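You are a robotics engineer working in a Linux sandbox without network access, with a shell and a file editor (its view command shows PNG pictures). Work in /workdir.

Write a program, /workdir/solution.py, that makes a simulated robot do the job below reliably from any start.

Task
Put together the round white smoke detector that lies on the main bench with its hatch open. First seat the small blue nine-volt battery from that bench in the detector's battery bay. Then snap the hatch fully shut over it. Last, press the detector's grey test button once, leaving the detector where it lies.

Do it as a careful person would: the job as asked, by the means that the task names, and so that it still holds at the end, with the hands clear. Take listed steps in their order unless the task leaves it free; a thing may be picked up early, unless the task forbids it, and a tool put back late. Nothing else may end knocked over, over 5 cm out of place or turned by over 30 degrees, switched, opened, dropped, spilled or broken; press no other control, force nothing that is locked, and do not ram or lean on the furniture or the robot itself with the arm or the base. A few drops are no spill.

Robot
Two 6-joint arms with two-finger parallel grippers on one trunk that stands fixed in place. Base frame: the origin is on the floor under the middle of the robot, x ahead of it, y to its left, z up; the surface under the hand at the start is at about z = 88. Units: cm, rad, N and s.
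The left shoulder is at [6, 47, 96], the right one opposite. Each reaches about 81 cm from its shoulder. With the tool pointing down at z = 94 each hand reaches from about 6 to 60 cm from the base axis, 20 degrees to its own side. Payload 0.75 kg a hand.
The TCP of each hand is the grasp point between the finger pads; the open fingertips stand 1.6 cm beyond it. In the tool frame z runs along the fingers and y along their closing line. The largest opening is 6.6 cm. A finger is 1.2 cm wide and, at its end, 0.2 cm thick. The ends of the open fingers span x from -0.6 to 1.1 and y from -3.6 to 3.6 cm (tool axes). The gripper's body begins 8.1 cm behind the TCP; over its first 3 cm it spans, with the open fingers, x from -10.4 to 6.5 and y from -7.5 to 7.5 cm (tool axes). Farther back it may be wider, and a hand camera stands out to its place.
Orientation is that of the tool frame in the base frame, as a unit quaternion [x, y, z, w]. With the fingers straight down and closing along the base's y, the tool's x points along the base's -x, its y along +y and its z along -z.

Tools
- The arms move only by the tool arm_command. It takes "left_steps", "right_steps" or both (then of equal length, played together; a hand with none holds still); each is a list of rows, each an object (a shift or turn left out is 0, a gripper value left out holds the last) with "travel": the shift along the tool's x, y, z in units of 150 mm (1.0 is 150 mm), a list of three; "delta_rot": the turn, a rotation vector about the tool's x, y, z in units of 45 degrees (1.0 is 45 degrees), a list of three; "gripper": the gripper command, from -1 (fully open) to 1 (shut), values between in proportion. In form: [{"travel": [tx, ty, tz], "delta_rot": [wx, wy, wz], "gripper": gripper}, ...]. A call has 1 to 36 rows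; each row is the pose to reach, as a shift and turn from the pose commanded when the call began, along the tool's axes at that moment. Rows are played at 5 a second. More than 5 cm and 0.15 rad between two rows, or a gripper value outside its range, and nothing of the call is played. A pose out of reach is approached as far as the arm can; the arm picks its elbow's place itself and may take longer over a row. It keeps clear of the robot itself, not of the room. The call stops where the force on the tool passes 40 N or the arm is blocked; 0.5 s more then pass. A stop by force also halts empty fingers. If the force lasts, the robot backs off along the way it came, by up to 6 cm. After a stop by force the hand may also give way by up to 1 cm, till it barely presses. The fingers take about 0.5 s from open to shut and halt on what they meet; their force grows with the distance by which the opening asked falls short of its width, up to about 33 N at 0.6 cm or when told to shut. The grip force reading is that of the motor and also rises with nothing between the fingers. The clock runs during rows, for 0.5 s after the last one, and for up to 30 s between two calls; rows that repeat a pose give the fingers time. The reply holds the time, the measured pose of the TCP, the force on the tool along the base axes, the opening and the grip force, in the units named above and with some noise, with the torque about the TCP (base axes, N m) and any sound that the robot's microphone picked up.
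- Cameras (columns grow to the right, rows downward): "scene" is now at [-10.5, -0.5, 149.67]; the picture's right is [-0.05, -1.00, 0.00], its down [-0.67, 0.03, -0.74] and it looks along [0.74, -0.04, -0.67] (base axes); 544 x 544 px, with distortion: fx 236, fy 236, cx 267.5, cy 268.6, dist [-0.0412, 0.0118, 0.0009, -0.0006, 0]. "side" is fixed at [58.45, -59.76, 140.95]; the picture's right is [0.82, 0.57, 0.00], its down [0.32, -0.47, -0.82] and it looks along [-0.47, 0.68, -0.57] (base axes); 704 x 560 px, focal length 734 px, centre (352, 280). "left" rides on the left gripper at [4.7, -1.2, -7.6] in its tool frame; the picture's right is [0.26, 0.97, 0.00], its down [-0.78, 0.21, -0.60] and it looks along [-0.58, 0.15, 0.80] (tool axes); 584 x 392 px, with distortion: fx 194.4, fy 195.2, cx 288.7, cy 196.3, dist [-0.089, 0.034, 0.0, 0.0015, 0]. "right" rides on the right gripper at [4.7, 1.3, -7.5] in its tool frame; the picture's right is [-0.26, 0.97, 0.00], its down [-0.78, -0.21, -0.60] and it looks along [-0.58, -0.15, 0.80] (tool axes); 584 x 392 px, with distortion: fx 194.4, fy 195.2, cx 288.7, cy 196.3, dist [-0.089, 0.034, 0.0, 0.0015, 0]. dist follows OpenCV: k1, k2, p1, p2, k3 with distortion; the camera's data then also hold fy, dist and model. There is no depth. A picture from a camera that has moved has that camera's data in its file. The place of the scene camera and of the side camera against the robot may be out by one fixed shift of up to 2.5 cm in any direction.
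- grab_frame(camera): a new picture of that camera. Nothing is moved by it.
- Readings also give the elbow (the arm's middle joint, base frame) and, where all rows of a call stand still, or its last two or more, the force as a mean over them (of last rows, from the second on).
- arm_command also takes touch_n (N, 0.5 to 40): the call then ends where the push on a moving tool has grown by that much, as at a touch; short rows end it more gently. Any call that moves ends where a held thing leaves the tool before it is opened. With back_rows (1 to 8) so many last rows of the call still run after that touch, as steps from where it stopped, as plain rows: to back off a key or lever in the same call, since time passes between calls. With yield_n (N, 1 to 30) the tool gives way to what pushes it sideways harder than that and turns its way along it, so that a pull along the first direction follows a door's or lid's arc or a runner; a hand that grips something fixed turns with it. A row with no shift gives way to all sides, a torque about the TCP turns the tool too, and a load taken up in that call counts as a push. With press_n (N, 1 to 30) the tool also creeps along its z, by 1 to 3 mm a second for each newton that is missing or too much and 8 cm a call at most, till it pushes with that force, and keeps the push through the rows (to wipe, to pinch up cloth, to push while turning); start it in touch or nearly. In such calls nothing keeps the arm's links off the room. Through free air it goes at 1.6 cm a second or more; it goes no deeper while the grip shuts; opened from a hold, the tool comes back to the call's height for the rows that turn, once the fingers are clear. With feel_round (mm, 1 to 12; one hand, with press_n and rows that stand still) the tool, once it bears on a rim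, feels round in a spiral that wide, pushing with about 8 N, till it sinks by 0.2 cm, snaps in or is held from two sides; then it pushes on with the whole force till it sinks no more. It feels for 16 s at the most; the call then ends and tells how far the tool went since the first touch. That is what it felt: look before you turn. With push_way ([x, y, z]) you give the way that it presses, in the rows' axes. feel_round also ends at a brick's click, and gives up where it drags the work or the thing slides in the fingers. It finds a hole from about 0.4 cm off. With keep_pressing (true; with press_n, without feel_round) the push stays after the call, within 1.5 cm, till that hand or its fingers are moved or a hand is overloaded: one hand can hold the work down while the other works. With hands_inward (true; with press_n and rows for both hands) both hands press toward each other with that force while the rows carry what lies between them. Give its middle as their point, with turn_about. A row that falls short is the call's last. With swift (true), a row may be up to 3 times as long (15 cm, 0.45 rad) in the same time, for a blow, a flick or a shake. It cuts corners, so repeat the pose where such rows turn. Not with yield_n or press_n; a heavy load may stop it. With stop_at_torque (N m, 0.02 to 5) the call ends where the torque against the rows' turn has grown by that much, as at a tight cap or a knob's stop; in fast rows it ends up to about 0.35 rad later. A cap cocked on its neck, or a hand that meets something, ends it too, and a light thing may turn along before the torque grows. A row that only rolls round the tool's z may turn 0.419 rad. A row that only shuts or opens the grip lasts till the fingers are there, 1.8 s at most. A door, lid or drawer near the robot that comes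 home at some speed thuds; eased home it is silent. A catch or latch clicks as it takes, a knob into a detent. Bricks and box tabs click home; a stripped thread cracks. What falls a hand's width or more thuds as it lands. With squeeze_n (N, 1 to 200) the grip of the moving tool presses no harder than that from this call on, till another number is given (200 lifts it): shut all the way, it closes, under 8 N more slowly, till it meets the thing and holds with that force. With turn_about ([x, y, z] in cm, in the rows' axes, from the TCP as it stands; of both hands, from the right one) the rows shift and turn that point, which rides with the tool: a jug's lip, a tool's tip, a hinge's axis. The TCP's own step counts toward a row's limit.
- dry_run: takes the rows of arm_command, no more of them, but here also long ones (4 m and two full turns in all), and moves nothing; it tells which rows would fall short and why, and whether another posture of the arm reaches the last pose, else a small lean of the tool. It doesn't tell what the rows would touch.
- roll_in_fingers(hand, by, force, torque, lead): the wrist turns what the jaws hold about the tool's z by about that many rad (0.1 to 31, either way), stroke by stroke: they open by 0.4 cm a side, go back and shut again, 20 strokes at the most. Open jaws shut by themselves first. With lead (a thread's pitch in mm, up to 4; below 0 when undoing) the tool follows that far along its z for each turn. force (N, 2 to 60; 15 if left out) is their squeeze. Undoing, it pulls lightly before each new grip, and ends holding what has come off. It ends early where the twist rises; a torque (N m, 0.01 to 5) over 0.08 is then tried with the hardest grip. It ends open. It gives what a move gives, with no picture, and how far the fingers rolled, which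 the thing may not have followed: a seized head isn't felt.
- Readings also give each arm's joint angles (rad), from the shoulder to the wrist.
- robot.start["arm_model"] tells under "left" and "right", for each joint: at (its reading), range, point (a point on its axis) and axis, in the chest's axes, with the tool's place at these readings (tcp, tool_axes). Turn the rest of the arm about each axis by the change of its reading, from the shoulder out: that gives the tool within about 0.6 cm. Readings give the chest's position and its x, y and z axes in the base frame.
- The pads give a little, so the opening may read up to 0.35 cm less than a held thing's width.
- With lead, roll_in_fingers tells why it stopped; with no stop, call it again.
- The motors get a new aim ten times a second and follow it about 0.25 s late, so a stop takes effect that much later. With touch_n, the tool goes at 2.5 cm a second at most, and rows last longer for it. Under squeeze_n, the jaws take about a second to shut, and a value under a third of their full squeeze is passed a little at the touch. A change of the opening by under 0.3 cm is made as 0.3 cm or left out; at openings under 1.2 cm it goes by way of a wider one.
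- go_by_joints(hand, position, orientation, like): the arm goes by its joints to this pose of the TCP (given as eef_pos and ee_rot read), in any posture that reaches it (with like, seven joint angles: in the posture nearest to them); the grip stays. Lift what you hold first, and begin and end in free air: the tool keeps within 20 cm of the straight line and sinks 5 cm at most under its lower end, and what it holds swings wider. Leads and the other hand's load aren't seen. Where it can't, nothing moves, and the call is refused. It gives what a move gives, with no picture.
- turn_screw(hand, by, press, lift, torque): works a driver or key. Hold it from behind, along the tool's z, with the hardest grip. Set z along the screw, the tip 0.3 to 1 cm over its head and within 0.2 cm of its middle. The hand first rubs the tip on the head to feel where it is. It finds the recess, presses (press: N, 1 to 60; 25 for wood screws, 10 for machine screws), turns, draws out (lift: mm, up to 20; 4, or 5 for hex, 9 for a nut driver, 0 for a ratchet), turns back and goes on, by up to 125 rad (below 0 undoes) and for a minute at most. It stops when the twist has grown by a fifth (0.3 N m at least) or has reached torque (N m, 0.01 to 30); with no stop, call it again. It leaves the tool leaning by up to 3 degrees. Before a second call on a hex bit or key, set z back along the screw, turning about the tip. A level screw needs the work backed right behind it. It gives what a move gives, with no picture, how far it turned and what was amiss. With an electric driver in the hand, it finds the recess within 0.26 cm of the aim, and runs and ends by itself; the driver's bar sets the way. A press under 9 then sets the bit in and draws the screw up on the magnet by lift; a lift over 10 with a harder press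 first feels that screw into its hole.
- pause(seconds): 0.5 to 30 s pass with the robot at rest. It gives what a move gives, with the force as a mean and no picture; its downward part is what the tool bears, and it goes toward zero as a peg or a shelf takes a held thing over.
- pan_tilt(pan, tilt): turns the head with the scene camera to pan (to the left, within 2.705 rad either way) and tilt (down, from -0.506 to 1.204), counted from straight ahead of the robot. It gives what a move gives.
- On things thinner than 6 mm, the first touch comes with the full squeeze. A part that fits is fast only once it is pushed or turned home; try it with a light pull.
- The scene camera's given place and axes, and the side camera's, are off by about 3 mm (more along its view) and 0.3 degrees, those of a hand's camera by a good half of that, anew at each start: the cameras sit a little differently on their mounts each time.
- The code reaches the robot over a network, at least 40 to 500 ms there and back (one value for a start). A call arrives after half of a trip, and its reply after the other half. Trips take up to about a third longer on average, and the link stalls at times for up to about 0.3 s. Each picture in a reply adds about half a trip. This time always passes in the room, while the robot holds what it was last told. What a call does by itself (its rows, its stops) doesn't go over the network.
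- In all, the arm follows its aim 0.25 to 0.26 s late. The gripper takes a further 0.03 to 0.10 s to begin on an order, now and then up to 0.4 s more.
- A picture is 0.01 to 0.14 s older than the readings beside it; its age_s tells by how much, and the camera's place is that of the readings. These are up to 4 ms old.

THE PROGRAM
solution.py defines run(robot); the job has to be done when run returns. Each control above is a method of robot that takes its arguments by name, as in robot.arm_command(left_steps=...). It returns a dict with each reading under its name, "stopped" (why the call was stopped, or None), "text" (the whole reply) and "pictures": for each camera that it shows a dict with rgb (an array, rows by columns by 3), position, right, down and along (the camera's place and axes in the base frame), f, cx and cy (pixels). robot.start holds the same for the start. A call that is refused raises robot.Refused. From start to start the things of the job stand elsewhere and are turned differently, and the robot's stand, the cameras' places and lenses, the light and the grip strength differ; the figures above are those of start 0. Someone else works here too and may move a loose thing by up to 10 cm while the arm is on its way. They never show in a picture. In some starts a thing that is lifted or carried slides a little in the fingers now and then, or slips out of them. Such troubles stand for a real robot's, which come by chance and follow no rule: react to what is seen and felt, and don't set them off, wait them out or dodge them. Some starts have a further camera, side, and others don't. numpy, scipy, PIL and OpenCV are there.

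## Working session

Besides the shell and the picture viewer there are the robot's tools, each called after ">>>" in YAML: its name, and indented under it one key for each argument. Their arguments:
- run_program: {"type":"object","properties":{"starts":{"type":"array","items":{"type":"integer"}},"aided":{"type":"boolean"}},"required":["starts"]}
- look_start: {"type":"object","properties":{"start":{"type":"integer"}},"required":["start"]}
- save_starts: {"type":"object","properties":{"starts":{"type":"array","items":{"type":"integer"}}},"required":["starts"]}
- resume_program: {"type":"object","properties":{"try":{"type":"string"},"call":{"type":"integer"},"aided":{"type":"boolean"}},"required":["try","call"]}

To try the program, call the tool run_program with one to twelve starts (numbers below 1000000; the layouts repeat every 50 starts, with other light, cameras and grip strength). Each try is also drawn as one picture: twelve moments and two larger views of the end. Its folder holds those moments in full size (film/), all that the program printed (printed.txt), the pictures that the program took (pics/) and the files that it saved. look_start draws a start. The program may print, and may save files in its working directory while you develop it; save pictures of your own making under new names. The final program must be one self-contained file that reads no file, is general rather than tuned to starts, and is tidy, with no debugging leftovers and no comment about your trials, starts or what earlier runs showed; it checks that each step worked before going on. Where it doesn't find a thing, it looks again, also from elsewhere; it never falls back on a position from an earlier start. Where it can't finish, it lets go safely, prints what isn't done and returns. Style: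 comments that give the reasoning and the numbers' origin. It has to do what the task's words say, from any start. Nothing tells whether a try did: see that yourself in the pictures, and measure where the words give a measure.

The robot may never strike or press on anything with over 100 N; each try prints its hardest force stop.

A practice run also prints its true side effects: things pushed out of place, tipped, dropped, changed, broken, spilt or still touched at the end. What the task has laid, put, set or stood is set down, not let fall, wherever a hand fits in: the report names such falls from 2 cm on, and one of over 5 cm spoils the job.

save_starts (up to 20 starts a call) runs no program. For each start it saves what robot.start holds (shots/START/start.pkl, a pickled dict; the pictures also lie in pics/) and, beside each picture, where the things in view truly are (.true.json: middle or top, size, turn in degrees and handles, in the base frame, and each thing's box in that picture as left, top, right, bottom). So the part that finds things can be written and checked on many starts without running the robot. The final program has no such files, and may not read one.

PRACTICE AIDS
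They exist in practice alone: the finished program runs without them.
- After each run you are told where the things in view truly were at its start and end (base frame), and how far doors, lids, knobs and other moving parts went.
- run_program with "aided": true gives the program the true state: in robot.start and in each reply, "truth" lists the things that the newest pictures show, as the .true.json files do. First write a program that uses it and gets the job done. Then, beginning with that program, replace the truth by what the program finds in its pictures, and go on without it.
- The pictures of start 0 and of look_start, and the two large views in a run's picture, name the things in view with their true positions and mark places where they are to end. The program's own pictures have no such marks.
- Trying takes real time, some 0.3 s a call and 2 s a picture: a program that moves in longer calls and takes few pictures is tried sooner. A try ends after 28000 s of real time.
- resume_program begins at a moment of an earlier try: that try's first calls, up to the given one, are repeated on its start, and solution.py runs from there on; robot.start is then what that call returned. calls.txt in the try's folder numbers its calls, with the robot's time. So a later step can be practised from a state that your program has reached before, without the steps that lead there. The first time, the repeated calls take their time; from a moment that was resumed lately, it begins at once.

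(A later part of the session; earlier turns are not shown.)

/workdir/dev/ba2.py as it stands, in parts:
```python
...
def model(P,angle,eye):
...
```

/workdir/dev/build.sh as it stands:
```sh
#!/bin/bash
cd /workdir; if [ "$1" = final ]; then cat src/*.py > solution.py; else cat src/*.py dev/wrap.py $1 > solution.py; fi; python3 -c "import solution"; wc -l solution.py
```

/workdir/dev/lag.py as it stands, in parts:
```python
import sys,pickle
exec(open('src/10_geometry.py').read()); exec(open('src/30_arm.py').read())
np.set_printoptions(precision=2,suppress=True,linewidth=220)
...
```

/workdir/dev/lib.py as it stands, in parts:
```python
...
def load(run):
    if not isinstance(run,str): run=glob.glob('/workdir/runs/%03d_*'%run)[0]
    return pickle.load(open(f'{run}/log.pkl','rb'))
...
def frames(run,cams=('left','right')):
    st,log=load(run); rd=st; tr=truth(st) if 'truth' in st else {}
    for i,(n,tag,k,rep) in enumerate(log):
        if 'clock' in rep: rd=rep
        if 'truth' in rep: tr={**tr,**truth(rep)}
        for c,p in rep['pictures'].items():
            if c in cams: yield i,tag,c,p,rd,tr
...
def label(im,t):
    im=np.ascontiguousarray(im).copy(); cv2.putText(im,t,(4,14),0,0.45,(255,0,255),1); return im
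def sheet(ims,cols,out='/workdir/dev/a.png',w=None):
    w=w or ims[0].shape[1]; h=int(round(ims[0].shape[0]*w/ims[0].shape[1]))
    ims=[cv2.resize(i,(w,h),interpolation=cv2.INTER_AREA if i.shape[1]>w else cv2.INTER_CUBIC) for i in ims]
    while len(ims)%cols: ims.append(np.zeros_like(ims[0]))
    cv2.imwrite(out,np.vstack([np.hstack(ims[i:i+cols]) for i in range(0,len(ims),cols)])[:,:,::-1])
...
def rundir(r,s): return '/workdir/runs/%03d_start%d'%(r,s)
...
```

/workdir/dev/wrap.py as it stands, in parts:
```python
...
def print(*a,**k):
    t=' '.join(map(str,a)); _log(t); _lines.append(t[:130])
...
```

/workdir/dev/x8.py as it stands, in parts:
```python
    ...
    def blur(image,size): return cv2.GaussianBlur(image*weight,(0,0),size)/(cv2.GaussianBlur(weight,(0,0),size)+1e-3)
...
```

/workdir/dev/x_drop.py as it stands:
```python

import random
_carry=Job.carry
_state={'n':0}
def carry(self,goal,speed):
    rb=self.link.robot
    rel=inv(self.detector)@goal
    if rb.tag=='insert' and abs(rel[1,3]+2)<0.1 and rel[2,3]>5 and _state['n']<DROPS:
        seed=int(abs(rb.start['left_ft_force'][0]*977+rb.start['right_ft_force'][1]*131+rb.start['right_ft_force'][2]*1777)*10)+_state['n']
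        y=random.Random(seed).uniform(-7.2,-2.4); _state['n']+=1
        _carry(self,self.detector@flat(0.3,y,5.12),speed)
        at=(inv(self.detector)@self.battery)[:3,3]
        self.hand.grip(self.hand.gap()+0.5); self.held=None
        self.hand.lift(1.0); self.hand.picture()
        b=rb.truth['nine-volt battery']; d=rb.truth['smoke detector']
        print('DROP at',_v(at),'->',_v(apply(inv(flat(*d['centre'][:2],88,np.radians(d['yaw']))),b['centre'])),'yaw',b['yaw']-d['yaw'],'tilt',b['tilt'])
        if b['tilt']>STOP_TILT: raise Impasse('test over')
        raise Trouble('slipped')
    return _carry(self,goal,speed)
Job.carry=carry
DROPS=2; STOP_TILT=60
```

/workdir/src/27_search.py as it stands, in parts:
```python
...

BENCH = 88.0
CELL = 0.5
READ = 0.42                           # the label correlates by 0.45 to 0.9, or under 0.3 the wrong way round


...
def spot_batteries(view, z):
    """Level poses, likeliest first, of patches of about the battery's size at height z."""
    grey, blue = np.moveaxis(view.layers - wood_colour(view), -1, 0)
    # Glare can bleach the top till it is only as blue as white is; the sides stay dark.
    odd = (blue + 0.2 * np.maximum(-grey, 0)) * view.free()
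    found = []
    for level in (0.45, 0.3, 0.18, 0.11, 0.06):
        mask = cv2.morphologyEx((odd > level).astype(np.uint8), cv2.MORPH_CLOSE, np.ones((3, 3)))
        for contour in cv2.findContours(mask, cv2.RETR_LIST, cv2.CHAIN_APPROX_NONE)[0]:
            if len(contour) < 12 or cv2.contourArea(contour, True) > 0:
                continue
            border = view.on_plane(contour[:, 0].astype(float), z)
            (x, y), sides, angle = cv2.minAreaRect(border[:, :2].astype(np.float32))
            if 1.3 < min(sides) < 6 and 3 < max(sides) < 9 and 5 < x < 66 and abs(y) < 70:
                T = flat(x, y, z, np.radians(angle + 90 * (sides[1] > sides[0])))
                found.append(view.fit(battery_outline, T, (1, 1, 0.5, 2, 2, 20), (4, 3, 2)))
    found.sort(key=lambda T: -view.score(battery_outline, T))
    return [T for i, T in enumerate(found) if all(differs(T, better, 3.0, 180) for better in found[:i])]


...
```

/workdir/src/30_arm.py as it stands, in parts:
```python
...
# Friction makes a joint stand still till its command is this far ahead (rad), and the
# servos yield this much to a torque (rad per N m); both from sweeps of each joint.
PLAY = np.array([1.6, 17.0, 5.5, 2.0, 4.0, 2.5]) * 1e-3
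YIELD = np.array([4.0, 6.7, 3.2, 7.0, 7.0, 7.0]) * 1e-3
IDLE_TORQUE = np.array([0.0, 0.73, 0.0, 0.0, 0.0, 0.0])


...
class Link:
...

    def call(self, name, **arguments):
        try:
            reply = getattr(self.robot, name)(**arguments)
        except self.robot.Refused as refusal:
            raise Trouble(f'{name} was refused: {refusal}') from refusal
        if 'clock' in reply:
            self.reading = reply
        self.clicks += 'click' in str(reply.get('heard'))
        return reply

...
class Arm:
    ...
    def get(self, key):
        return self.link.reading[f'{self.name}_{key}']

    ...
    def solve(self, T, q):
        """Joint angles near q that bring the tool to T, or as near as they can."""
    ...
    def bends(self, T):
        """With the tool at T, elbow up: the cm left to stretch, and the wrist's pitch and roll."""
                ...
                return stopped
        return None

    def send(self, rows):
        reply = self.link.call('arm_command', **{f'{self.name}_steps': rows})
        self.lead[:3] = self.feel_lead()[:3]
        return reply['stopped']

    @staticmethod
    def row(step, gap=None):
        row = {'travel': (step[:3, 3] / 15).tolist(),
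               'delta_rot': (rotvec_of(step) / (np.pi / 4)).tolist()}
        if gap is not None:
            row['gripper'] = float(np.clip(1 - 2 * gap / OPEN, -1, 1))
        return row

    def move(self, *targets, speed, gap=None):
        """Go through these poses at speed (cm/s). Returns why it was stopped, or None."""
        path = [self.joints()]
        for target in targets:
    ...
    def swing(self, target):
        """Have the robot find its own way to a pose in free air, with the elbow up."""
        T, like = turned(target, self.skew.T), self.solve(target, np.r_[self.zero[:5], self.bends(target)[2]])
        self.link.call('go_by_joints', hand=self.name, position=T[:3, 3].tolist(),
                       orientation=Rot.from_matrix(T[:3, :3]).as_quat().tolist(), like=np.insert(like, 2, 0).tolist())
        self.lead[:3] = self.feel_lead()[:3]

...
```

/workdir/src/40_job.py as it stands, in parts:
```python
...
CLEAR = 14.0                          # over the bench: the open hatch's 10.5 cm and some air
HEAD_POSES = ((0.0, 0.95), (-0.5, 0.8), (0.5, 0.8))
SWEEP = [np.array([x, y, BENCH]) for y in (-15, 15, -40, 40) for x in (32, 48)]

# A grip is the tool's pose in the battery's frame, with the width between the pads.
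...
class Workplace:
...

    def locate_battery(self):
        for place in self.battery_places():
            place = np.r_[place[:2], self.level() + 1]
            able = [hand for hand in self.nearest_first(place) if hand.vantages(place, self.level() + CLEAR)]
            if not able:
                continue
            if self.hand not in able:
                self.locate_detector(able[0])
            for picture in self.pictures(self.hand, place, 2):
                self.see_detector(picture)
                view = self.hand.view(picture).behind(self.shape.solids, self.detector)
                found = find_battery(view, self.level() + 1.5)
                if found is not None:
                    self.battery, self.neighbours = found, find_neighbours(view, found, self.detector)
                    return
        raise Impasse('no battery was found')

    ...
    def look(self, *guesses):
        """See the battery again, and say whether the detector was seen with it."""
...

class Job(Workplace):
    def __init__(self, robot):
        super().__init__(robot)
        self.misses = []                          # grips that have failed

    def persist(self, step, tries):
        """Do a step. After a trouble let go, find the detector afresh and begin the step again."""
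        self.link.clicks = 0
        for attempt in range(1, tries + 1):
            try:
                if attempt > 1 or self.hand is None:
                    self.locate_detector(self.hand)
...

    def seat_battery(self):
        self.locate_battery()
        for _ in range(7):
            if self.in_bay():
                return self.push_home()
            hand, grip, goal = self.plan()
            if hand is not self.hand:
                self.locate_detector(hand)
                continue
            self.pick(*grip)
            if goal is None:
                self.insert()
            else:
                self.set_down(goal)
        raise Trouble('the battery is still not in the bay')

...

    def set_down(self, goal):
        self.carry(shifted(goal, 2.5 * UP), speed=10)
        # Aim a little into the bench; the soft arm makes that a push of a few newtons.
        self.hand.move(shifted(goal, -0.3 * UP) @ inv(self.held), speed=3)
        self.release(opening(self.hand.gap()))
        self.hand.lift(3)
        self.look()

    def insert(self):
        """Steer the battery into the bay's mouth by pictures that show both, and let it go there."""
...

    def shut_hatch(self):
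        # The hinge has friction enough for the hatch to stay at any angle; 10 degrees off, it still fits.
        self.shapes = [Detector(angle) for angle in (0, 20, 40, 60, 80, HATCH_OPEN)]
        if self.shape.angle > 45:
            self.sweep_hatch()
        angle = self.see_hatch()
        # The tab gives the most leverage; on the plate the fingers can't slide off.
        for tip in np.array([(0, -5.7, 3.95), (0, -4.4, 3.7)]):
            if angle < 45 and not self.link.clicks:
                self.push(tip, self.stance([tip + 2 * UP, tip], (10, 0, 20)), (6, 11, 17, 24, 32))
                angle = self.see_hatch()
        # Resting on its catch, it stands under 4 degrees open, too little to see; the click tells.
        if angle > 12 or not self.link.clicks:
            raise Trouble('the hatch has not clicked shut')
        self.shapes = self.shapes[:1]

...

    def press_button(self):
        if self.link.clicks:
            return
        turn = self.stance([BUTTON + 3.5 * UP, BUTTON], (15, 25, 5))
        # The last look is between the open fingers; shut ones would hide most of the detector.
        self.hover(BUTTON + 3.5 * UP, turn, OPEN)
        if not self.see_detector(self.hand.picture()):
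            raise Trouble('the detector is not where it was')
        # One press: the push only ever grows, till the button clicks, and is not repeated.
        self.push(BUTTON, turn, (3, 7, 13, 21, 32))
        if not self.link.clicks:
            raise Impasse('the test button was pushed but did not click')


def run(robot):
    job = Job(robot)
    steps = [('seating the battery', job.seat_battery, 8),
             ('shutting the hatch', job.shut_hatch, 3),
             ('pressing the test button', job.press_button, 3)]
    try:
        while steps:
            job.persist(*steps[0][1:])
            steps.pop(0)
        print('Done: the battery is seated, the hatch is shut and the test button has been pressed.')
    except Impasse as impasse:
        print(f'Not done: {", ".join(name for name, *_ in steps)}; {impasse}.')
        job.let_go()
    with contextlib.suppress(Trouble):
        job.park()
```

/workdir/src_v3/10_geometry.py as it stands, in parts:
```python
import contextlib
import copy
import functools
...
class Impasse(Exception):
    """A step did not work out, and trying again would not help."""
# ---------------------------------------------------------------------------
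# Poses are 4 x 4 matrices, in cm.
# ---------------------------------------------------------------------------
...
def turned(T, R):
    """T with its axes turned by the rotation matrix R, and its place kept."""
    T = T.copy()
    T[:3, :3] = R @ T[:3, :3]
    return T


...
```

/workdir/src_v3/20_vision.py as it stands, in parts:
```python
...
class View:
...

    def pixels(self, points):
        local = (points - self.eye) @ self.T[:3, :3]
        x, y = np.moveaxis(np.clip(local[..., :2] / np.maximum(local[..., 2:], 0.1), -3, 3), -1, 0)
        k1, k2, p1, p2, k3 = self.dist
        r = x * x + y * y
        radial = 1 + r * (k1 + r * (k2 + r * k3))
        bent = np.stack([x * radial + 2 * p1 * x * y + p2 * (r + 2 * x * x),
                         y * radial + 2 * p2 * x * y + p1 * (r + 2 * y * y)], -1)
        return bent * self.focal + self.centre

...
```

>>> run_program:
  starts: [60,65,71,80,31,52,3,4]
  aided: true

```text
start 60: the program ran to its end; ended at 103 s after 62 calls; force stops 0; side effects: cell tipped; picture: runs/023_start60/film.png
truly, at the start (base frame, cm): nine-volt battery middle [38.6, -11.6, 88.8], turned -110.0 degrees; detector battery bay top [38.0, -0.1, 89.2], turned -90.0 degrees; battery hatch middle [41.1, 0.0, 94.8], turned to 105.0 degrees (shut 0.0, open 105.0); detector test button middle [43.0, 1.0, 92.2], slid to -0.0 (shut 0.0, open 0.4); battery contact springs middle [38.0, -2.5, 90.2], slid to -0.0 (shut 0.0, open 0.5); smoke detector middle [40.0, 0.0, 89.8], turned -90.0 degrees; filled trim board middle [60.0, -30.0, 88.9], turned -88.0 degrees; marked drawer front middle [64.0, 2.0, 90.1], turned -90.0 degrees
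truly, at the end (base frame, cm): nine-volt battery middle [38.1, -0.7, 91.7], turned -92.0 degrees; detector battery bay top [38.0, -0.1, 89.2], turned -90.0 degrees; battery hatch middle [41.1, 0.0, 94.8], turned to 105.0 degrees (shut 0.0, open 105.0); detector test button middle [43.0, 1.0, 92.2], slid to -0.0 (shut 0.0, open 0.4); battery contact springs middle [38.0, -2.5, 90.2], slid to -0.0 (shut 0.0, open 0.5); filled trim board middle [60.0, -30.0, 88.9], turned -88.0 degrees; smoke detector middle [40.0, 0.0, 89.8], turned -90.0 degrees; freshly filled sample board middle [35.0, -68.0, 88.9], turned -93.0 degrees; mitred return piece middle [57.0, -50.0, 88.9], turned -90.0 degrees; freshly glued block middle [31.0, 74.0, 90.5], turned -88.0 degrees
truly, parts that move: battery hatch turns from 0 (shut) to 105 (open) degrees: 105 at the start, 105 to 105 on the way, 105 at the end; detector test button slides from 0 (shut) to 4 (open) mm: -0 at the start, -0 to -0 on the way, -0 at the end; battery contact springs slides from 0 (shut) to 5 (open) mm: -0 at the start, -0 to -0 on the way, -0 at the end; glue gun switch turns from -25 (shut) to 25 (open) degrees: -25 at the start, -25 to -25 on the way, -25 at the end; glue gun trigger slides from 0 (shut) to 9 (open) mm: -0 at the start, -0 to -0 on the way, -0 at the end; right runner screw slides from 0 (shut) to 14 (open) mm: 14 at the start, 14 to 14 on the way, 14 at the end; middle runner screw slides from 0 (shut) to 14 (open) mm: 0 at the start, 0 to 0 on the way, 0 at the end
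Trying again: the battery is not where it was.
DROP at [0.4 -3.6 5.1] -> [0.7 -3.8 4.2] yaw 0.0 tilt 0
Trying again: slipped.
DROP at [0.5 -2.9 4.9] -> [0.7 -1.9 3.7] yaw -2.0 tilt 66
Not done: seating the battery, shutting the hatch, pressing the test button; test over.
END calls 62 pictures 25 clock [102.5] cpu 15

start 65: the program ran to its end; ended at 115 s after 66 calls; force stops 0; side effects: cell tipped; picture: runs/023_start65/film.png
truly, at the start (base frame, cm): nine-volt battery middle [29.8, -12.6, 88.8], turned -53.0 degrees; detector battery bay top [38.0, -0.1, 89.2], turned -90.0 degrees; battery hatch middle [41.1, 0.0, 94.8], turned to 105.0 degrees (shut 0.0, open 105.0); detector test button middle [43.0, 1.0, 92.2], slid to -0.0 (shut 0.0, open 0.4); battery contact springs middle [38.0, -2.5, 90.2], slid to -0.0 (shut 0.0, open 0.5); smoke detector middle [40.0, 0.0, 89.8], turned -90.0 degrees; filled trim board middle [60.0, -30.0, 88.9], turned -88.0 degrees; marked drawer front middle [64.0, 2.0, 90.1], turned -90.0 degrees
truly, at the end (base frame, cm): nine-volt battery middle [29.4, -0.6, 88.8], turned -97.0 degrees; detector battery bay top [38.0, -0.1, 89.2], turned -90.0 degrees; battery hatch middle [41.1, 0.0, 94.8], turned to 105.0 degrees (shut 0.0, open 105.0); detector test button middle [43.0, 1.0, 92.2], slid to -0.0 (shut 0.0, open 0.4); battery contact springs middle [38.0, -2.5, 90.2], slid to -0.0 (shut 0.0, open 0.5); filled trim board middle [60.0, -30.0, 88.9], turned -88.0 degrees; freshly filled sample board middle [35.0, -68.0, 88.9], turned -93.0 degrees; smoke detector middle [40.0, 0.0, 89.8], turned -90.0 degrees; mitred return piece middle [57.0, -50.0, 88.9], turned -90.0 degrees; freshly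 glued block middle [31.0, 74.0, 90.5], turned -88.0 degrees
truly, parts that move: battery hatch turns from 0 (shut) to 105 (open) degrees: 105 at the start, 105 to 105 on the way, 105 at the end; detector test button slides from 0 (shut) to 4 (open) mm: -0 at the start, -0 to -0 on the way, -0 at the end; battery contact springs slides from 0 (shut) to 5 (open) mm: -0 at the start, -0 to -0 on the way, -0 at the end; glue gun switch turns from -25 (shut) to 25 (open) degrees: -25 at the start, -25 to -25 on the way, -25 at the end; glue gun trigger slides from 0 (shut) to 9 (open) mm: -0 at the start, -0 to -0 on the way, -0 at the end; middle runner screw slides from 0 (shut) to 14 (open) mm: 0 at the start, 0 to 0 on the way, 0 at the end; right runner screw slides from 0 (shut) to 14 (open) mm: 14 at the start, 14 to 14 on the way, 14 at the end
Trying again: the battery is not in sight.
DROP at [-0.3 -3.1 4.9] -> [-0.4 -3.7 4.2] yaw 1.0 tilt 0
Trying again: slipped.
DROP at [0.3 -5.1 4.8] -> [0.6 -10.6 0.8] yaw -7.0 tilt 180
Not done: seating the battery, shutting the hatch, pressing the test button; test over.
END calls 66 pictures 26 clock [115.1] cpu 22

start 71: the program ran to its end; ended at 74 s after 31 calls; force stops 0; side effects: cell tipped; picture: runs/023_start71/film.png
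truly, at the start (base frame, cm): nine-volt battery middle [32.6, -15.5, 88.8], turned -4.0 degrees; detector battery bay top [33.0, 4.9, 89.2], turned -90.0 degrees; battery hatch middle [36.1, 5.0, 94.8], turned to 105.0 degrees (shut 0.0, open 105.0); detector test button middle [38.0, 6.0, 92.2], slid to -0.0 (shut 0.0, open 0.4); battery contact springs middle [33.0, 2.5, 90.2], slid to -0.0 (shut 0.0, open 0.5); smoke detector middle [35.0, 5.0, 89.8], turned -90.0 degrees; marked drawer front middle [59.0, 7.0, 90.1], turned -90.0 degrees; filled trim board middle [55.0, -25.0, 88.9], turned -88.0 degrees
truly, at the end (base frame, cm): nine-volt battery middle [33.4, 5.1, 90.5], turned -90.0 degrees; detector battery bay top [33.1, 5.0, 89.2], turned -90.0 degrees; battery hatch middle [36.1, 5.0, 94.8], turned to 105.0 degrees (shut 0.0, open 105.0); detector test button middle [38.1, 6.0, 92.2], slid to -0.0 (shut 0.0, open 0.4); mitred return piece middle [52.0, -45.0, 88.9], turned -90.0 degrees; smoke detector middle [35.1, 5.1, 89.8], turned -90.0 degrees; freshly filled sample board middle [30.0, -63.0, 88.9], turned -93.0 degrees; battery contact springs middle [33.1, 2.4, 90.2], slid to 0.08 (shut 0.0, open 0.5); filled trim board middle [55.0, -25.0, 88.9], turned -88.0 degrees; mitred return piece middle [52.0, -52.5, 88.9], turned -85.0 degrees
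truly, parts that move: battery hatch turns from 0 (shut) to 105 (open) degrees: 105 at the start, 105 to 105 on the way, 105 at the end; detector test button slides from 0 (shut) to 4 (open) mm: -0 at the start, -0 to -0 on the way, -0 at the end; battery contact springs slides from 0 (shut) to 5 (open) mm: -0 at the start, -0 to 0.8 on the way, 0.8 at the end; glue gun switch turns from -25 (shut) to 25 (open) degrees: -25 at the start, -25 to -25 on the way, -25 at the end; glue gun trigger slides from 0 (shut) to 9 (open) mm: -0 at the start, -0 to -0 on the way, -0 at the end
DROP at [0.2 -3.4 5.2] -> [-0.0 -1.7 2.5] yaw 0.0 tilt 90
Not done: seating the battery, shutting the hatch, pressing the test button; test over.
END calls 31 pictures 12 clock [73.9] cpu 5

start 80: the program ran to its end; ended at 207 s after 110 calls; force stops 0; side effects: none; picture: runs/023_start80/film.png
truly, at the start (base frame, cm): nine-volt battery middle [51.3, -10.6, 88.8], turned -26.0 degrees; detector battery bay top [43.0, -0.1, 89.2], turned -90.0 degrees; battery hatch middle [46.1, 0.0, 94.8], turned to 105.0 degrees (shut 0.0, open 105.0); detector test button middle [48.0, 1.0, 92.2], slid to -0.0 (shut 0.0, open 0.4); smoke detector middle [45.0, 0.0, 89.8], turned -90.0 degrees; filled trim board middle [65.0, -30.0, 88.9], turned -88.0 degrees
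truly, at the end (base frame, cm): nine-volt battery middle [42.9, 0.0, 90.0], turned -90.0 degrees; detector battery bay top [42.9, -0.1, 89.2], turned -90.0 degrees; battery hatch middle [42.0, 0.0, 91.6], turned to -0.0 degrees (shut 0.0, open 105.0); detector test button middle [47.9, 1.0, 92.2], slid to -0.0 (shut 0.0, open 0.4); freshly filled sample board middle [40.0, -68.0, 88.9], turned -93.0 degrees; smoke detector middle [44.9, 0.0, 89.8], turned -90.0 degrees
truly, parts that move: battery hatch turns from 0 (shut) to 105 (open) degrees: 105 at the start, -0 to 105 on the way, -0 at the end; detector test button slides from 0 (shut) to 4 (open) mm: -0 at the start, -0 to 4 on the way, -0 at the end; glue gun switch turns from -25 (shut) to 25 (open) degrees: -25 at the start, -25 to -25 on the way, -25 at the end; glue gun trigger slides from 0 (shut) to 9 (open) mm: -0 at the start, -0 to -0 on the way, -0 at the end; battery contact springs slides from 0 (shut) to 5 (open) mm: -0 at the start, -0 to 0.8 on the way, 0.8 at the end; right runner screw slides from 0 (shut) to 14 (open) mm: 14 at the start, 14 to 14 on the way, 14 at the end
Trying again: the battery is not where it was.
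DROP at [-0.3 -3.3 5.1] -> [-0.4 -4.1 4.2] yaw 1.0 tilt 0
Trying again: slipped.
DROP at [-0.2 -2.9 4.9] -> [-0.1 -2.5 4.2] yaw 7.0 tilt 0
Trying again: slipped.
#100 shut_hatch click
#107 press_button click
Done: the battery is seated, the hatch is shut and the test button has been pressed.
END calls 110 pictures 41 clock [207.3] cpu 40

start 31: the program ran to its end; ended at 181 s after 101 calls; force stops 0; side effects: none; picture: runs/023_start31/film.png
truly, at the start (base frame, cm): nine-volt battery middle [36.4, -25.2, 88.8], turned -125.0 degrees; detector battery bay top [33.0, 4.9, 89.2], turned -90.0 degrees; battery hatch middle [36.1, 5.0, 94.8], turned to 105.0 degrees (shut 0.0, open 105.0); detector test button middle [38.0, 6.0, 92.2], slid to -0.0 (shut 0.0, open 0.4); battery contact springs middle [33.0, 2.5, 90.2], slid to -0.0 (shut 0.0, open 0.5); smoke detector middle [35.0, 5.0, 89.8], turned -90.0 degrees; marked drawer front middle [59.0, 7.0, 90.1], turned -90.0 degrees; filled trim board middle [55.0, -25.0, 88.9], turned -88.0 degrees
truly, at the end (base frame, cm): nine-volt battery middle [32.8, 5.0, 90.0], turned -91.0 degrees; detector battery bay top [32.9, 4.9, 89.2], turned -91.0 degrees; battery hatch middle [32.0, 5.0, 91.6], turned to -0.0 degrees (shut 0.0, open 105.0); detector test button middle [37.9, 5.9, 92.2], slid to -0.0 (shut 0.0, open 0.4); mitred return piece middle [52.0, -45.0, 88.9], turned -90.0 degrees; smoke detector middle [34.9, 5.0, 89.8], turned -91.0 degrees; freshly filled sample board middle [30.0, -63.0, 88.9], turned -93.0 degrees; battery contact springs middle [32.9, 2.4, 90.2], slid to 0.08 (shut 0.0, open 0.5); filled trim board middle [55.0, -25.0, 88.9], turned -88.0 degrees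; mitred return piece middle [52.0, -52.5, 88.9], turned -85.0 degrees
truly, parts that move: battery hatch turns from 0 (shut) to 105 (open) degrees: 105 at the start, -0 to 105 on the way, -0 at the end; detector test button slides from 0 (shut) to 4 (open) mm: -0 at the start, -0 to 4 on the way, -0 at the end; battery contact springs slides from 0 (shut) to 5 (open) mm: -0 at the start, -0 to 0.8 on the way, 0.8 at the end; glue gun switch turns from -25 (shut) to 25 (open) degrees: -25 at the start, -25 to -25 on the way, -25 at the end; glue gun trigger slides from 0 (shut) to 9 (open) mm: -0 at the start, -0 to -0 on the way, -0 at the end; right runner screw slides from 0 (shut) to 14 (open) mm: 14 at the start, 14 to 14 on the way, 14 at the end; middle runner screw slides from 0 (shut) to 14 (open) mm: 0 at the start, 0 to 0 on the way, 0 at the end; left runner screw slides from 0 (shut) to 14 (open) mm: 0 at the start, 0 to 0 on the way, 0 at the end
DROP at [-0.0 -4.2 5.1] -> [0.1 -4.3 4.2] yaw 0.0 tilt 0
Trying again: slipped.
DROP at [0.1 -3.5 4.9] -> [0.2 -3.6 4.2] yaw 0.0 tilt 0
Trying again: slipped.
#91 shut_hatch click
#98 press_button click
Done: the battery is seated, the hatch is shut and the test button has been pressed.
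END calls 101 pictures 38 clock [181.0] cpu 24

start 52: the program ran to its end; ended at 129 s after 62 calls; force stops 0; side effects: cell tipped; picture: runs/023_start52/film.png
truly, at the start (base frame, cm): nine-volt battery middle [46.6, -29.9, 88.8], turned 50.0 degrees; detector battery bay top [38.0, -0.1, 89.2], turned -90.0 degrees; battery hatch middle [41.1, 0.0, 94.8], turned to 105.0 degrees (shut 0.0, open 105.0); detector test button middle [43.0, 1.0, 92.2], slid to -0.0 (shut 0.0, open 0.4); battery contact springs middle [38.0, -2.5, 90.2], slid to -0.0 (shut 0.0, open 0.5); smoke detector middle [40.0, 0.0, 89.8], turned -90.0 degrees; filled trim board middle [60.0, -30.0, 88.9], turned -88.0 degrees; marked drawer front middle [64.0, 2.0, 90.1], turned -90.0 degrees
truly, at the end (base frame, cm): nine-volt battery middle [38.7, 0.1, 90.5], turned -90.0 degrees; detector battery bay top [38.0, -0.1, 89.2], turned -90.0 degrees; battery hatch middle [41.1, 0.0, 94.8], turned to 105.0 degrees (shut 0.0, open 105.0); detector test button middle [43.1, 1.0, 92.2], slid to -0.0 (shut 0.0, open 0.4); battery contact springs middle [38.0, -2.6, 90.2], slid to 0.08 (shut 0.0, open 0.5); filled trim board middle [60.0, -30.0, 88.9], turned -88.0 degrees; mitred return piece middle [57.0, -50.0, 88.9], turned -90.0 degrees; freshly filled sample board middle [35.0, -68.0, 88.9], turned -93.0 degrees; smoke detector middle [40.0, 0.0, 89.8], turned -90.0 degrees; mitred return piece middle [57.0, -57.5, 88.9], turned -85.0 degrees
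truly, parts that move: battery hatch turns from 0 (shut) to 105 (open) degrees: 105 at the start, 105 to 105 on the way, 105 at the end; detector test button slides from 0 (shut) to 4 (open) mm: -0 at the start, -0 to -0 on the way, -0 at the end; battery contact springs slides from 0 (shut) to 5 (open) mm: -0 at the start, -0 to 0.8 on the way, 0.8 at the end; glue gun switch turns from -25 (shut) to 25 (open) degrees: -25 at the start, -25 to -25 on the way, -25 at the end; glue gun trigger slides from 0 (shut) to 9 (open) mm: -0 at the start, -0 to -0 on the way, -0 at the end; heat gun trigger slides from 0 (shut) to 7 (open) mm: -0 at the start, -0 to -0 on the way, -0 at the end; right runner screw slides from 0 (shut) to 14 (open) mm: 14 at the start, 14 to 14 on the way, 14 at the end; middle runner screw slides from 0 (shut) to 14 (open) mm: 0 at the start, 0 to 0 on the way, 0 at the end
DROP at [-0.0 -5.6 4.8] -> [0.6 -8.4 1.4] yaw -8.0 tilt 30
Trying again: slipped.
Trying again: the battery is not where it was.
DROP at [0.3 -3.7 4.8] -> [-0.1 -1.3 2.5] yaw 0.0 tilt 90
Not done: seating the battery, shutting the hatch, pressing the test button; test over.
END calls 62 pictures 25 clock [128.8] cpu 19

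start 3: the program ran to its end; ended at 106 s after 64 calls; force stops 0; side effects: cell tipped; picture: runs/023_start3/film.png
truly, at the start (base frame, cm): nine-volt battery middle [41.9, -18.9, 88.8], turned 9.0 degrees; detector battery bay top [38.0, 4.9, 89.2], turned -90.0 degrees; battery hatch middle [41.1, 5.0, 94.8], turned to 105.0 degrees (shut 0.0, open 105.0); detector test button middle [43.0, 6.0, 92.2], slid to -0.0 (shut 0.0, open 0.4); battery contact springs middle [38.0, 2.5, 90.2], slid to -0.0 (shut 0.0, open 0.5); smoke detector middle [40.0, 5.0, 89.8], turned -90.0 degrees; filled trim board middle [60.0, -25.0, 88.9], turned -88.0 degrees; marked drawer front middle [64.0, 7.0, 90.1], turned -90.0 degrees
truly, at the end (base frame, cm): nine-volt battery middle [30.6, 4.5, 89.3], turned -88.0 degrees; detector battery bay top [38.0, 4.9, 89.2], turned -90.0 degrees; battery hatch middle [41.1, 5.0, 94.8], turned to 105.0 degrees (shut 0.0, open 105.0); detector test button middle [43.0, 6.0, 92.2], slid to -0.0 (shut 0.0, open 0.4); freshly filled sample board middle [35.0, -63.0, 88.9], turned -93.0 degrees; smoke detector middle [40.0, 5.0, 89.8], turned -90.0 degrees; battery contact springs middle [38.0, 2.5, 90.2], slid to -0.0 (shut 0.0, open 0.5); mitred return piece middle [57.0, -45.0, 88.9], turned -90.0 degrees; filled trim board middle [60.0, -25.0, 88.9], turned -88.0 degrees; mitred return piece middle [57.0, -52.5, 88.9], turned -85.0 degrees
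truly, parts that move: battery hatch turns from 0 (shut) to 105 (open) degrees: 105 at the start, 105 to 105 on the way, 105 at the end; detector test button slides from 0 (shut) to 4 (open) mm: -0 at the start, -0 to -0 on the way, -0 at the end; battery contact springs slides from 0 (shut) to 5 (open) mm: -0 at the start, -0 to -0 on the way, -0 at the end; glue gun switch turns from -25 (shut) to 25 (open) degrees: -25 at the start, -25 to -25 on the way, -25 at the end; glue gun trigger slides from 0 (shut) to 9 (open) mm: -0 at the start, -0 to -0 on the way, -0 at the end; right runner screw slides from 0 (shut) to 14 (open) mm: 14 at the start, 14 to 14 on the way, 14 at the end; middle runner screw slides from 0 (shut) to 14 (open) mm: 0 at the start, 0 to 0 on the way, 0 at the end
Trying again: the battery is not where it was.
DROP at [0.4 -3.7 4.9] -> [0.4 -3.8 4.2] yaw 0.0 tilt 0
Trying again: slipped.
DROP at [0.3 -6.7 5.0] -> [0.5 -9.4 1.3] yaw 2.0 tilt 90
Not done: seating the battery, shutting the hatch, pressing the test button; test over.
END calls 64 pictures 26 clock [106.0] cpu 14

start 4: the program ran to its end; ended at 56 s after 30 calls; force stops 0; side effects: cell tipped; picture: runs/023_start4/film.png
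truly, at the start (base frame, cm): nine-volt battery middle [36.5, -20.7, 88.8], turned -95.0 degrees; detector battery bay top [33.0, 4.9, 89.2], turned -90.0 degrees; battery hatch middle [36.1, 5.0, 94.8], turned to 105.0 degrees (shut 0.0, open 105.0); detector test button middle [38.0, 6.0, 92.2], slid to -0.0 (shut 0.0, open 0.4); battery contact springs middle [33.0, 2.5, 90.2], slid to -0.0 (shut 0.0, open 0.5); smoke detector middle [35.0, 5.0, 89.8], turned -90.0 degrees; filled trim board middle [55.0, -25.0, 88.9], turned -88.0 degrees; marked drawer front middle [59.0, 7.0, 90.1], turned -90.0 degrees
truly, at the end (base frame, cm): nine-volt battery middle [25.1, 5.1, 89.3], turned -93.0 degrees; detector battery bay top [33.0, 4.9, 89.2], turned -90.0 degrees; battery hatch middle [36.1, 5.0, 94.8], turned to 105.0 degrees (shut 0.0, open 105.0); detector test button middle [38.0, 6.0, 92.2], slid to -0.0 (shut 0.0, open 0.4); smoke detector middle [35.0, 5.0, 89.8], turned -90.0 degrees; mitred return piece middle [52.0, -45.0, 88.9], turned -90.0 degrees; freshly filled sample board middle [30.0, -63.0, 88.9], turned -93.0 degrees; battery contact springs middle [33.0, 2.5, 90.2], slid to -0.0 (shut 0.0, open 0.5); filled trim board middle [55.0, -25.0, 88.9], turned -88.0 degrees; mitred return piece middle [52.0, -52.5, 88.9], turned -85.0 degrees
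truly, parts that move: battery hatch turns from 0 (shut) to 105 (open) degrees: 105 at the start, 105 to 105 on the way, 105 at the end; detector test button slides from 0 (shut) to 4 (open) mm: -0 at the start, -0 to -0 on the way, -0 at the end; battery contact springs slides from 0 (shut) to 5 (open) mm: -0 at the start, -0 to -0 on the way, -0 at the end; glue gun switch turns from -25 (shut) to 25 (open) degrees: -25 at the start, -25 to -25 on the way, -25 at the end; glue gun trigger slides from 0 (shut) to 9 (open) mm: -0 at the start, -0 to -0 on the way, -0 at the end
DROP at [0.1 -6.4 5.3] -> [-0.1 -9.9 1.3] yaw -3.0 tilt 90
Not done: seating the battery, shutting the hatch, pressing the test button; test over.
END calls 30 pictures 12 clock [55.5] cpu 5
```

```bash
cd /workdir && cat > dev/t7.py <<'E'
exec(open('/workdir/dev/lib.py').read())
ims=[]
for s in (60,71,52,65,3,4):
    d=rundir(23,s); fr=list(frames(d)); i,tag,c,p,rd,tr=fr[-1]
    ims.append(label(cv2.resize(p['rgb'][70:290,170:420],(500,440),interpolation=cv2.INTER_CUBIC),f'{s} #{i+1} tilt {tr["nine-volt battery"]["tilt"]}'))
sheet(ims,3)
E
python3 dev/t7.py; python3 -m pyflakes --version; python3 -m pycodestyle --version; python3 -m vulture --version
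```

```text
python3.13: No module named pyflakes
python3.13: No module named pycodestyle
python3.13: No module named vulture
```

View /workdir/dev/a.png

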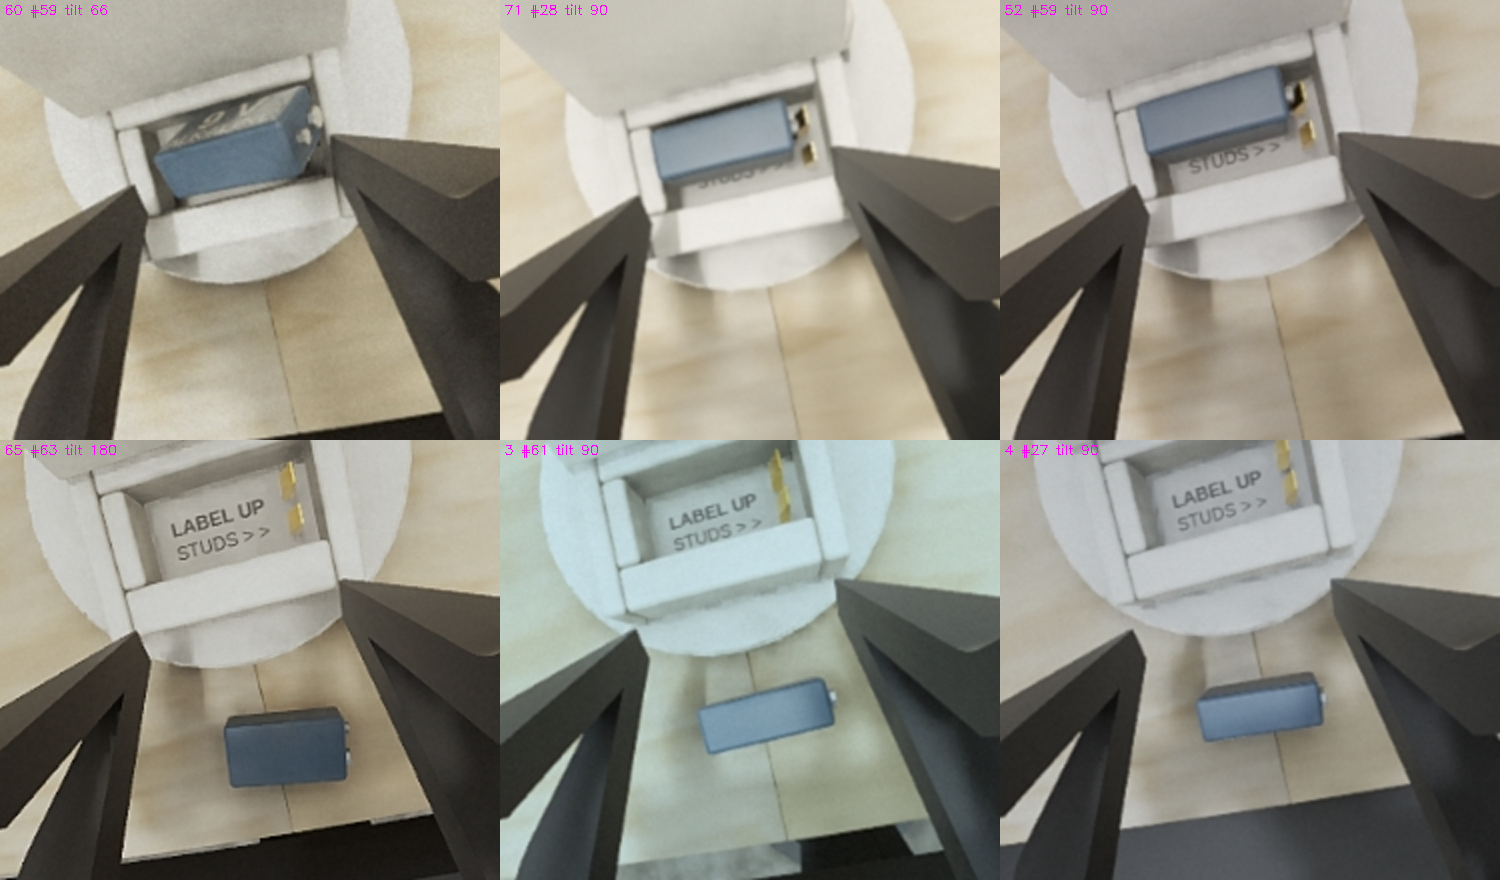

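```bash
cd /workdir && cat > dev/lint.py <<'E'
import ast,re,glob
src=''.join(open(f).read() for f in sorted(glob.glob('/workdir/src/*.py')))
tree=ast.parse(src)
names=set()
for n in ast.walk(tree):
    if isinstance(n,(ast.FunctionDef,ast.ClassDef)): names.add(n.name)
    if isinstance(n,ast.Name) and isinstance(n.ctx,ast.Store): names.add(n.id)
    if isinstance(n,ast.Attribute) and isinstance(n.ctx,ast.Store): names.add(n.attr)
    if isinstance(n,ast.alias): names.add(n.asname or n.name)
used={n.id for n in ast.walk(tree) if isinstance(n,ast.Name) and isinstance(n.ctx,ast.Load)}|{n.attr for n in ast.walk(tree) if isinstance(n,ast.Attribute) and isinstance(n.ctx,ast.Load)}
print('unused',sorted(names-used))
for f in ast.walk(tree):
    if isinstance(f,ast.FunctionDef):
        loads={n.id for n in ast.walk(f) if isinstance(n,ast.Name) and isinstance(n.ctx,ast.Load)}
        st={n.id for n in ast.walk(f) if isinstance(n,ast.Name) and isinstance(n.ctx,ast.Store)}|{a.arg for a in f.args.args}
        if st-loads-{'_','self'}: print(f.name,st-loads-{'_','self'})
        if not ast.get_docstring(f) and f.end_lineno-f.lineno>5: print('   no doc',f.name,f.end_lineno-f.lineno)
for i,l in enumerate(src.split('\n'),1):
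    if len(l)>118 or l!=l.rstrip(): print(i,len(l))
E
python3 dev/lint.py
```

```text
unused ['_', 'run']
battery_top {'eye'}
battery_print {'eye'}
battery_face {'eye'}
disc_edges {'eye'}
   no doc run 14
   no doc __init__ 8
   no doc pixels 8
   no doc __init__ 8
   no doc __init__ 13
   no doc call 8
   no doc __init__ 15
   no doc __init__ 8
   no doc __init__ 11
   no doc locate_battery 15
   no doc seat_battery 14
   no doc set_down 6
   no doc shut_hatch 14
   no doc press_button 11
565 119
```

```bash
cd /workdir && cat > dev/t8.py <<'E'
exec(open('/workdir/dev/lib.py').read())
out=[]
for d in sorted(glob.glob('/workdir/runs/0*')):
    r=int(d.split('/')[-1][:3])
    if r<int(sys.argv[1]): continue
    try: st,log=load(d)
    except Exception: continue
    t=d.split('_start')[1]+':'
    for tagw in ('sweep_hatch','shut_hatch','press_button'):
        n=0
        for i,(name,tag,k,rep) in enumerate(log):
            if name!='arm_command' or tag!=tagw: continue
            h='left' if 'left_steps' in k else 'right'
            n=n+1 if len(k[h+'_steps'])==5 and 'gripper' not in k[h+'_steps'][0] else 0
            if 'click' in str(rep.get('heard')): t+=' %s%d/%.0fN'%(tagw[:2],n,rep.get(h+'_mean force',rep[h+'_ft_force'])[2])
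    if 'N' in t: out.append(t)
print(' | '.join(out))
E
python3 dev/t8.py 18
```

```text
11: sw0/-9N pr0/7N | 13: sh1/22N pr0/7N | 17: sh0/18N pr0/10N | 19: sw0/-6N pr0/7N | 20: sh1/25N pr0/7N | 23: sh0/16N pr0/13N | 24: sh0/22N pr0/5N | 25: sh0/9N pr0/13N | 26: sh0/20N pr0/6N | 27: sh0/22N pr0/5N | 6: sh0/23N pr0/10N | 22: sh0/23N pr0/12N | 28: sh0/20N | 29: sh0/20N pr0/7N | 31: sh0/20N pr0/13N | 32: sh0/17N pr0/14N | 33: sh0/21N pr0/12N | 34: sh0/15N pr0/9N | 35: sh0/12N pr0/10N | 36: sh0/15N pr0/13N | 37: sh0/12N pr0/16N | 38: sh0/14N pr0/9N | 39: sh0/18N pr0/9N | 28: sh0/22N pr0/15N | 31: sh0/22N pr0/9N | 36: sh0/19N pr0/10N | 51: sh0/21N pr0/9N | 52: sh0/13N pr0/12N | 57: sh0/22N pr0/11N | 60: sh1/29N pr0/14N | 65: sh1/16N pr0/12N | 66: sh0/19N pr0/14N | 71: sh0/15N pr0/13N | 72: sh0/19N pr0/9N | 80: sh0/14N pr0/8N | 31: sh0/21N pr0/16N | 80: sh0/15N pr0/9N
```

```bash
cd /workdir && python3 - <<'E'
def sub(f,a,b,n=1):
    s=open(f).read(); assert s.count(a)==n,(f,a,s.count(a)); open(f,'w').write(s.replace(a,b))
G='src/10_geometry.py'; V='src/20_vision.py'; H='src/25_shapes.py'; S='src/27_search.py'; A='src/30_arm.py'; J='src/40_job.py'
sub(G,"import contextlib\n",'''"""Put a smoke detector together: seat its battery, snap its hatch shut, press its test button.

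The head's camera is out by centimetres and the arms' readings by millimetres and degrees,
while the bay is only 4 mm wider than the battery. So the head only says where to look.
A hand's camera then fits the known shapes of the detector and the battery to its picture,
and the hand is steered by where they lie against its own fingertips.

Each step is checked, by a picture or by the click that it makes. If the battery has been
moved or has slipped, the hand lets go, finds the things afresh and takes the step up again.

The file runs from the general to the particular: poses, fitting shapes to pictures, the
shapes, finding them, the arms, and the job. Units are cm, N and s.
"""

import contextlib
''')
sub(G,"# Poses are 4 x 4 matrices, in cm.","# Poses, as 4 x 4 matrices, and solids")
sub(V,"""    def pixels(self, points):
""",'''    def pixels(self, points):
        """Where points of the room show in the picture, by OpenCV's lens model."""
''')
sub(S,"""BENCH = 88.0
CELL = 0.5
READ = 0.42                           # the label correlates by 0.45 to 0.9, or under 0.3 the wrong way round
""","""BENCH = 88.0                          # its height, as given
CELL = 0.5                            # of the bench's map: about a pixel of the head's camera
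READ = 0.42                           # the label correlates by over 0.45, or under 0.3 the wrong way round
""")
sub(S,"""    found = []
    for level in (0.45, 0.3, 0.18, 0.11, 0.06):
""","""    found = []
    # The levels run from plain blue down to bleached; sizes allow for shadow and blur.
    for level in (0.45, 0.3, 0.18, 0.11, 0.06):
""")
sub(A,"""    def call(self, name, **arguments):
""",'''    def call(self, name, **arguments):
        """Use one of the robot's controls, and keep what it tells."""
''')
sub(A,"# servos yield this much to a torque (rad per N m); both from sweeps of each joint.\n","# servos yield this much to a torque (rad per N m); both measured by moving each joint to and fro.\n")
sub(A,"IDLE_TORQUE = np.array([0.0, 0.73, 0.0, 0.0, 0.0, 0.0])\n","IDLE_TORQUE = np.array([0.0, 0.73, 0.0, 0.0, 0.0, 0.0])      # N m, read with no lead at all\n")
sub(A,"""        T, like = turned(target, self.skew.T), self.solve(target, np.r_[self.zero[:5], self.bends(target)[2]])
        self.link.call('go_by_joints', hand=self.name, position=T[:3, 3].tolist(),
                       orientation=Rot.from_matrix(T[:3, :3]).as_quat().tolist(), like=np.insert(like, 2, 0).tolist())
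""","""        like = self.solve(target, np.r_[self.zero[:5], self.bends(target)[2]])
        self.link.call('go_by_joints', hand=self.name, position=target[:3, 3].tolist(),
                       orientation=Rot.from_matrix(self.skew.T @ target[:3, :3]).as_quat().tolist(),
                       like=np.insert(like, 2, 0).tolist())
""")
sub(A,"""    @staticmethod
    def row(step, gap=None):
""",'''    @staticmethod
    def row(step, gap=None):
        """A step and a finger opening in the command's units of 15 cm and 45 degrees."""
''')
sub(J,"""HEAD_POSES = ((0.0, 0.95), (-0.5, 0.8), (0.5, 0.8))
SWEEP = [np.array([x, y, BENCH]) for y in (-15, 15, -40, 40) for x in (32, 48)]
""","""HEAD_POSES = ((0.0, 0.95), (-0.5, 0.8), (0.5, 0.8))      # pan and tilt: ahead, right and left
# A hand's picture covers some 30 cm, so these places cover what the arms can reach.
SWEEP = [np.array([x, y, BENCH]) for y in (-15, -40, 15, 40) for x in (32, 48)]
""")
sub(J,"""    def locate_battery(self):
""",'''    def locate_battery(self):
        """Look at one place after another, with a hand that can, till the label is read."""
''')
sub(J,"raise Impasse('no battery was found')","raise Impasse('no battery was found that lies with its label up')")
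sub(J,"""class Job(Workplace):
    def __init__""",'''class Job(Workplace):
    """The three steps, and what they share."""

    def __init__''')
sub(J,"""    def seat_battery(self):
""",'''    def seat_battery(self):
        """Label up and studs to the springs, as the print in the bay asks."""
''')
sub(J,"""    def set_down(self, goal):
""",'''    def set_down(self, goal):
        """Lay the held battery on the bench, and see where it lies."""
''')
sub(J,"""    def shut_hatch(self):
""",'''    def shut_hatch(self):
        """Draw the hatch down, and press on it till its catch clicks."""
''')
sub(J,"""        # The tab gives the most leverage; on the plate the fingers can't slide off.
""","""        # The tab gives the most leverage; on the plate the fingers can't slide off.
        # With the joints' friction, the last force is just short of the robot's stop at 40 N.
""")
sub(J,"""    def press_button(self):
        if self.link.clicks:
""",'''    def press_button(self):
        """Press straight down, so that the detector stays where it lies. Once it has clicked, never again."""
        if self.link.clicks:
''')
sub(J,"""def run(robot):
    job = Job(robot)
""",'''def run(robot):
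    """Do the steps in order, each with its number of tries, and end with the hands clear."""
    job = Job(robot)
''')
E
python3 dev/lint.py; dev/build.sh final; sed -n 1,40p solution.py; grep -n -i -E "start [0-9]|trial|earlier|debug|truth|open\(" solution.py
```

```text
unused ['_', 'run']
battery_top {'eye'}
battery_print {'eye'}
battery_face {'eye'}
disc_edges {'eye'}
   no doc __init__ 8
   no doc __init__ 8
   no doc __init__ 13
   no doc __init__ 15
   no doc __init__ 8
   no doc __init__ 11
581 119
1558 solution.py
"""Put a smoke detector together: seat its battery, snap its hatch shut, press its test button.

The head's camera is out by centimetres and the arms' readings by millimetres and degrees,
while the bay is only 4 mm wider than the battery. So the head only says where to look.
A hand's camera then fits the known shapes of the detector and the battery to its picture,
and the hand is steered by where they lie against its own fingertips.

Each step is checked, by a picture or by the click that it makes. If the battery has been
moved or has slipped, the hand lets go, finds the things afresh and takes the step up again.

The file runs from the general to the particular: poses, fitting shapes to pictures, the
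shapes, finding them, the arms, and the job. Units are cm, N and s.
"""

import contextlib
import copy
import functools
import itertools

import cv2
import numpy as np
from scipy.spatial import ConvexHull
from scipy.spatial.transform import Rotation as Rot

inv = np.linalg.inv
norm = np.linalg.norm
UP = np.array([0.0, 0.0, 1.0])


class Trouble(Exception):
    """A step did not work out, but may on another try; the text says what was seen or felt."""


class Impasse(Exception):
    """A step did not work out, and trying again would not help."""


# ---------------------------------------------------------------------------
# Poses, as 4 x 4 matrices, and solids
# ---------------------------------------------------------------------------
```

```bash
cd /workdir && sed -i 's/DROPS=2; STOP_TILT=60/DROPS=2; STOP_TILT=200/; s/y=random.Random(seed).uniform(-7.2,-2.4)/y=-6.5/' dev/x_drop.py && dev/build.sh dev/x_drop.py
```

```text
1634 solution.py
```

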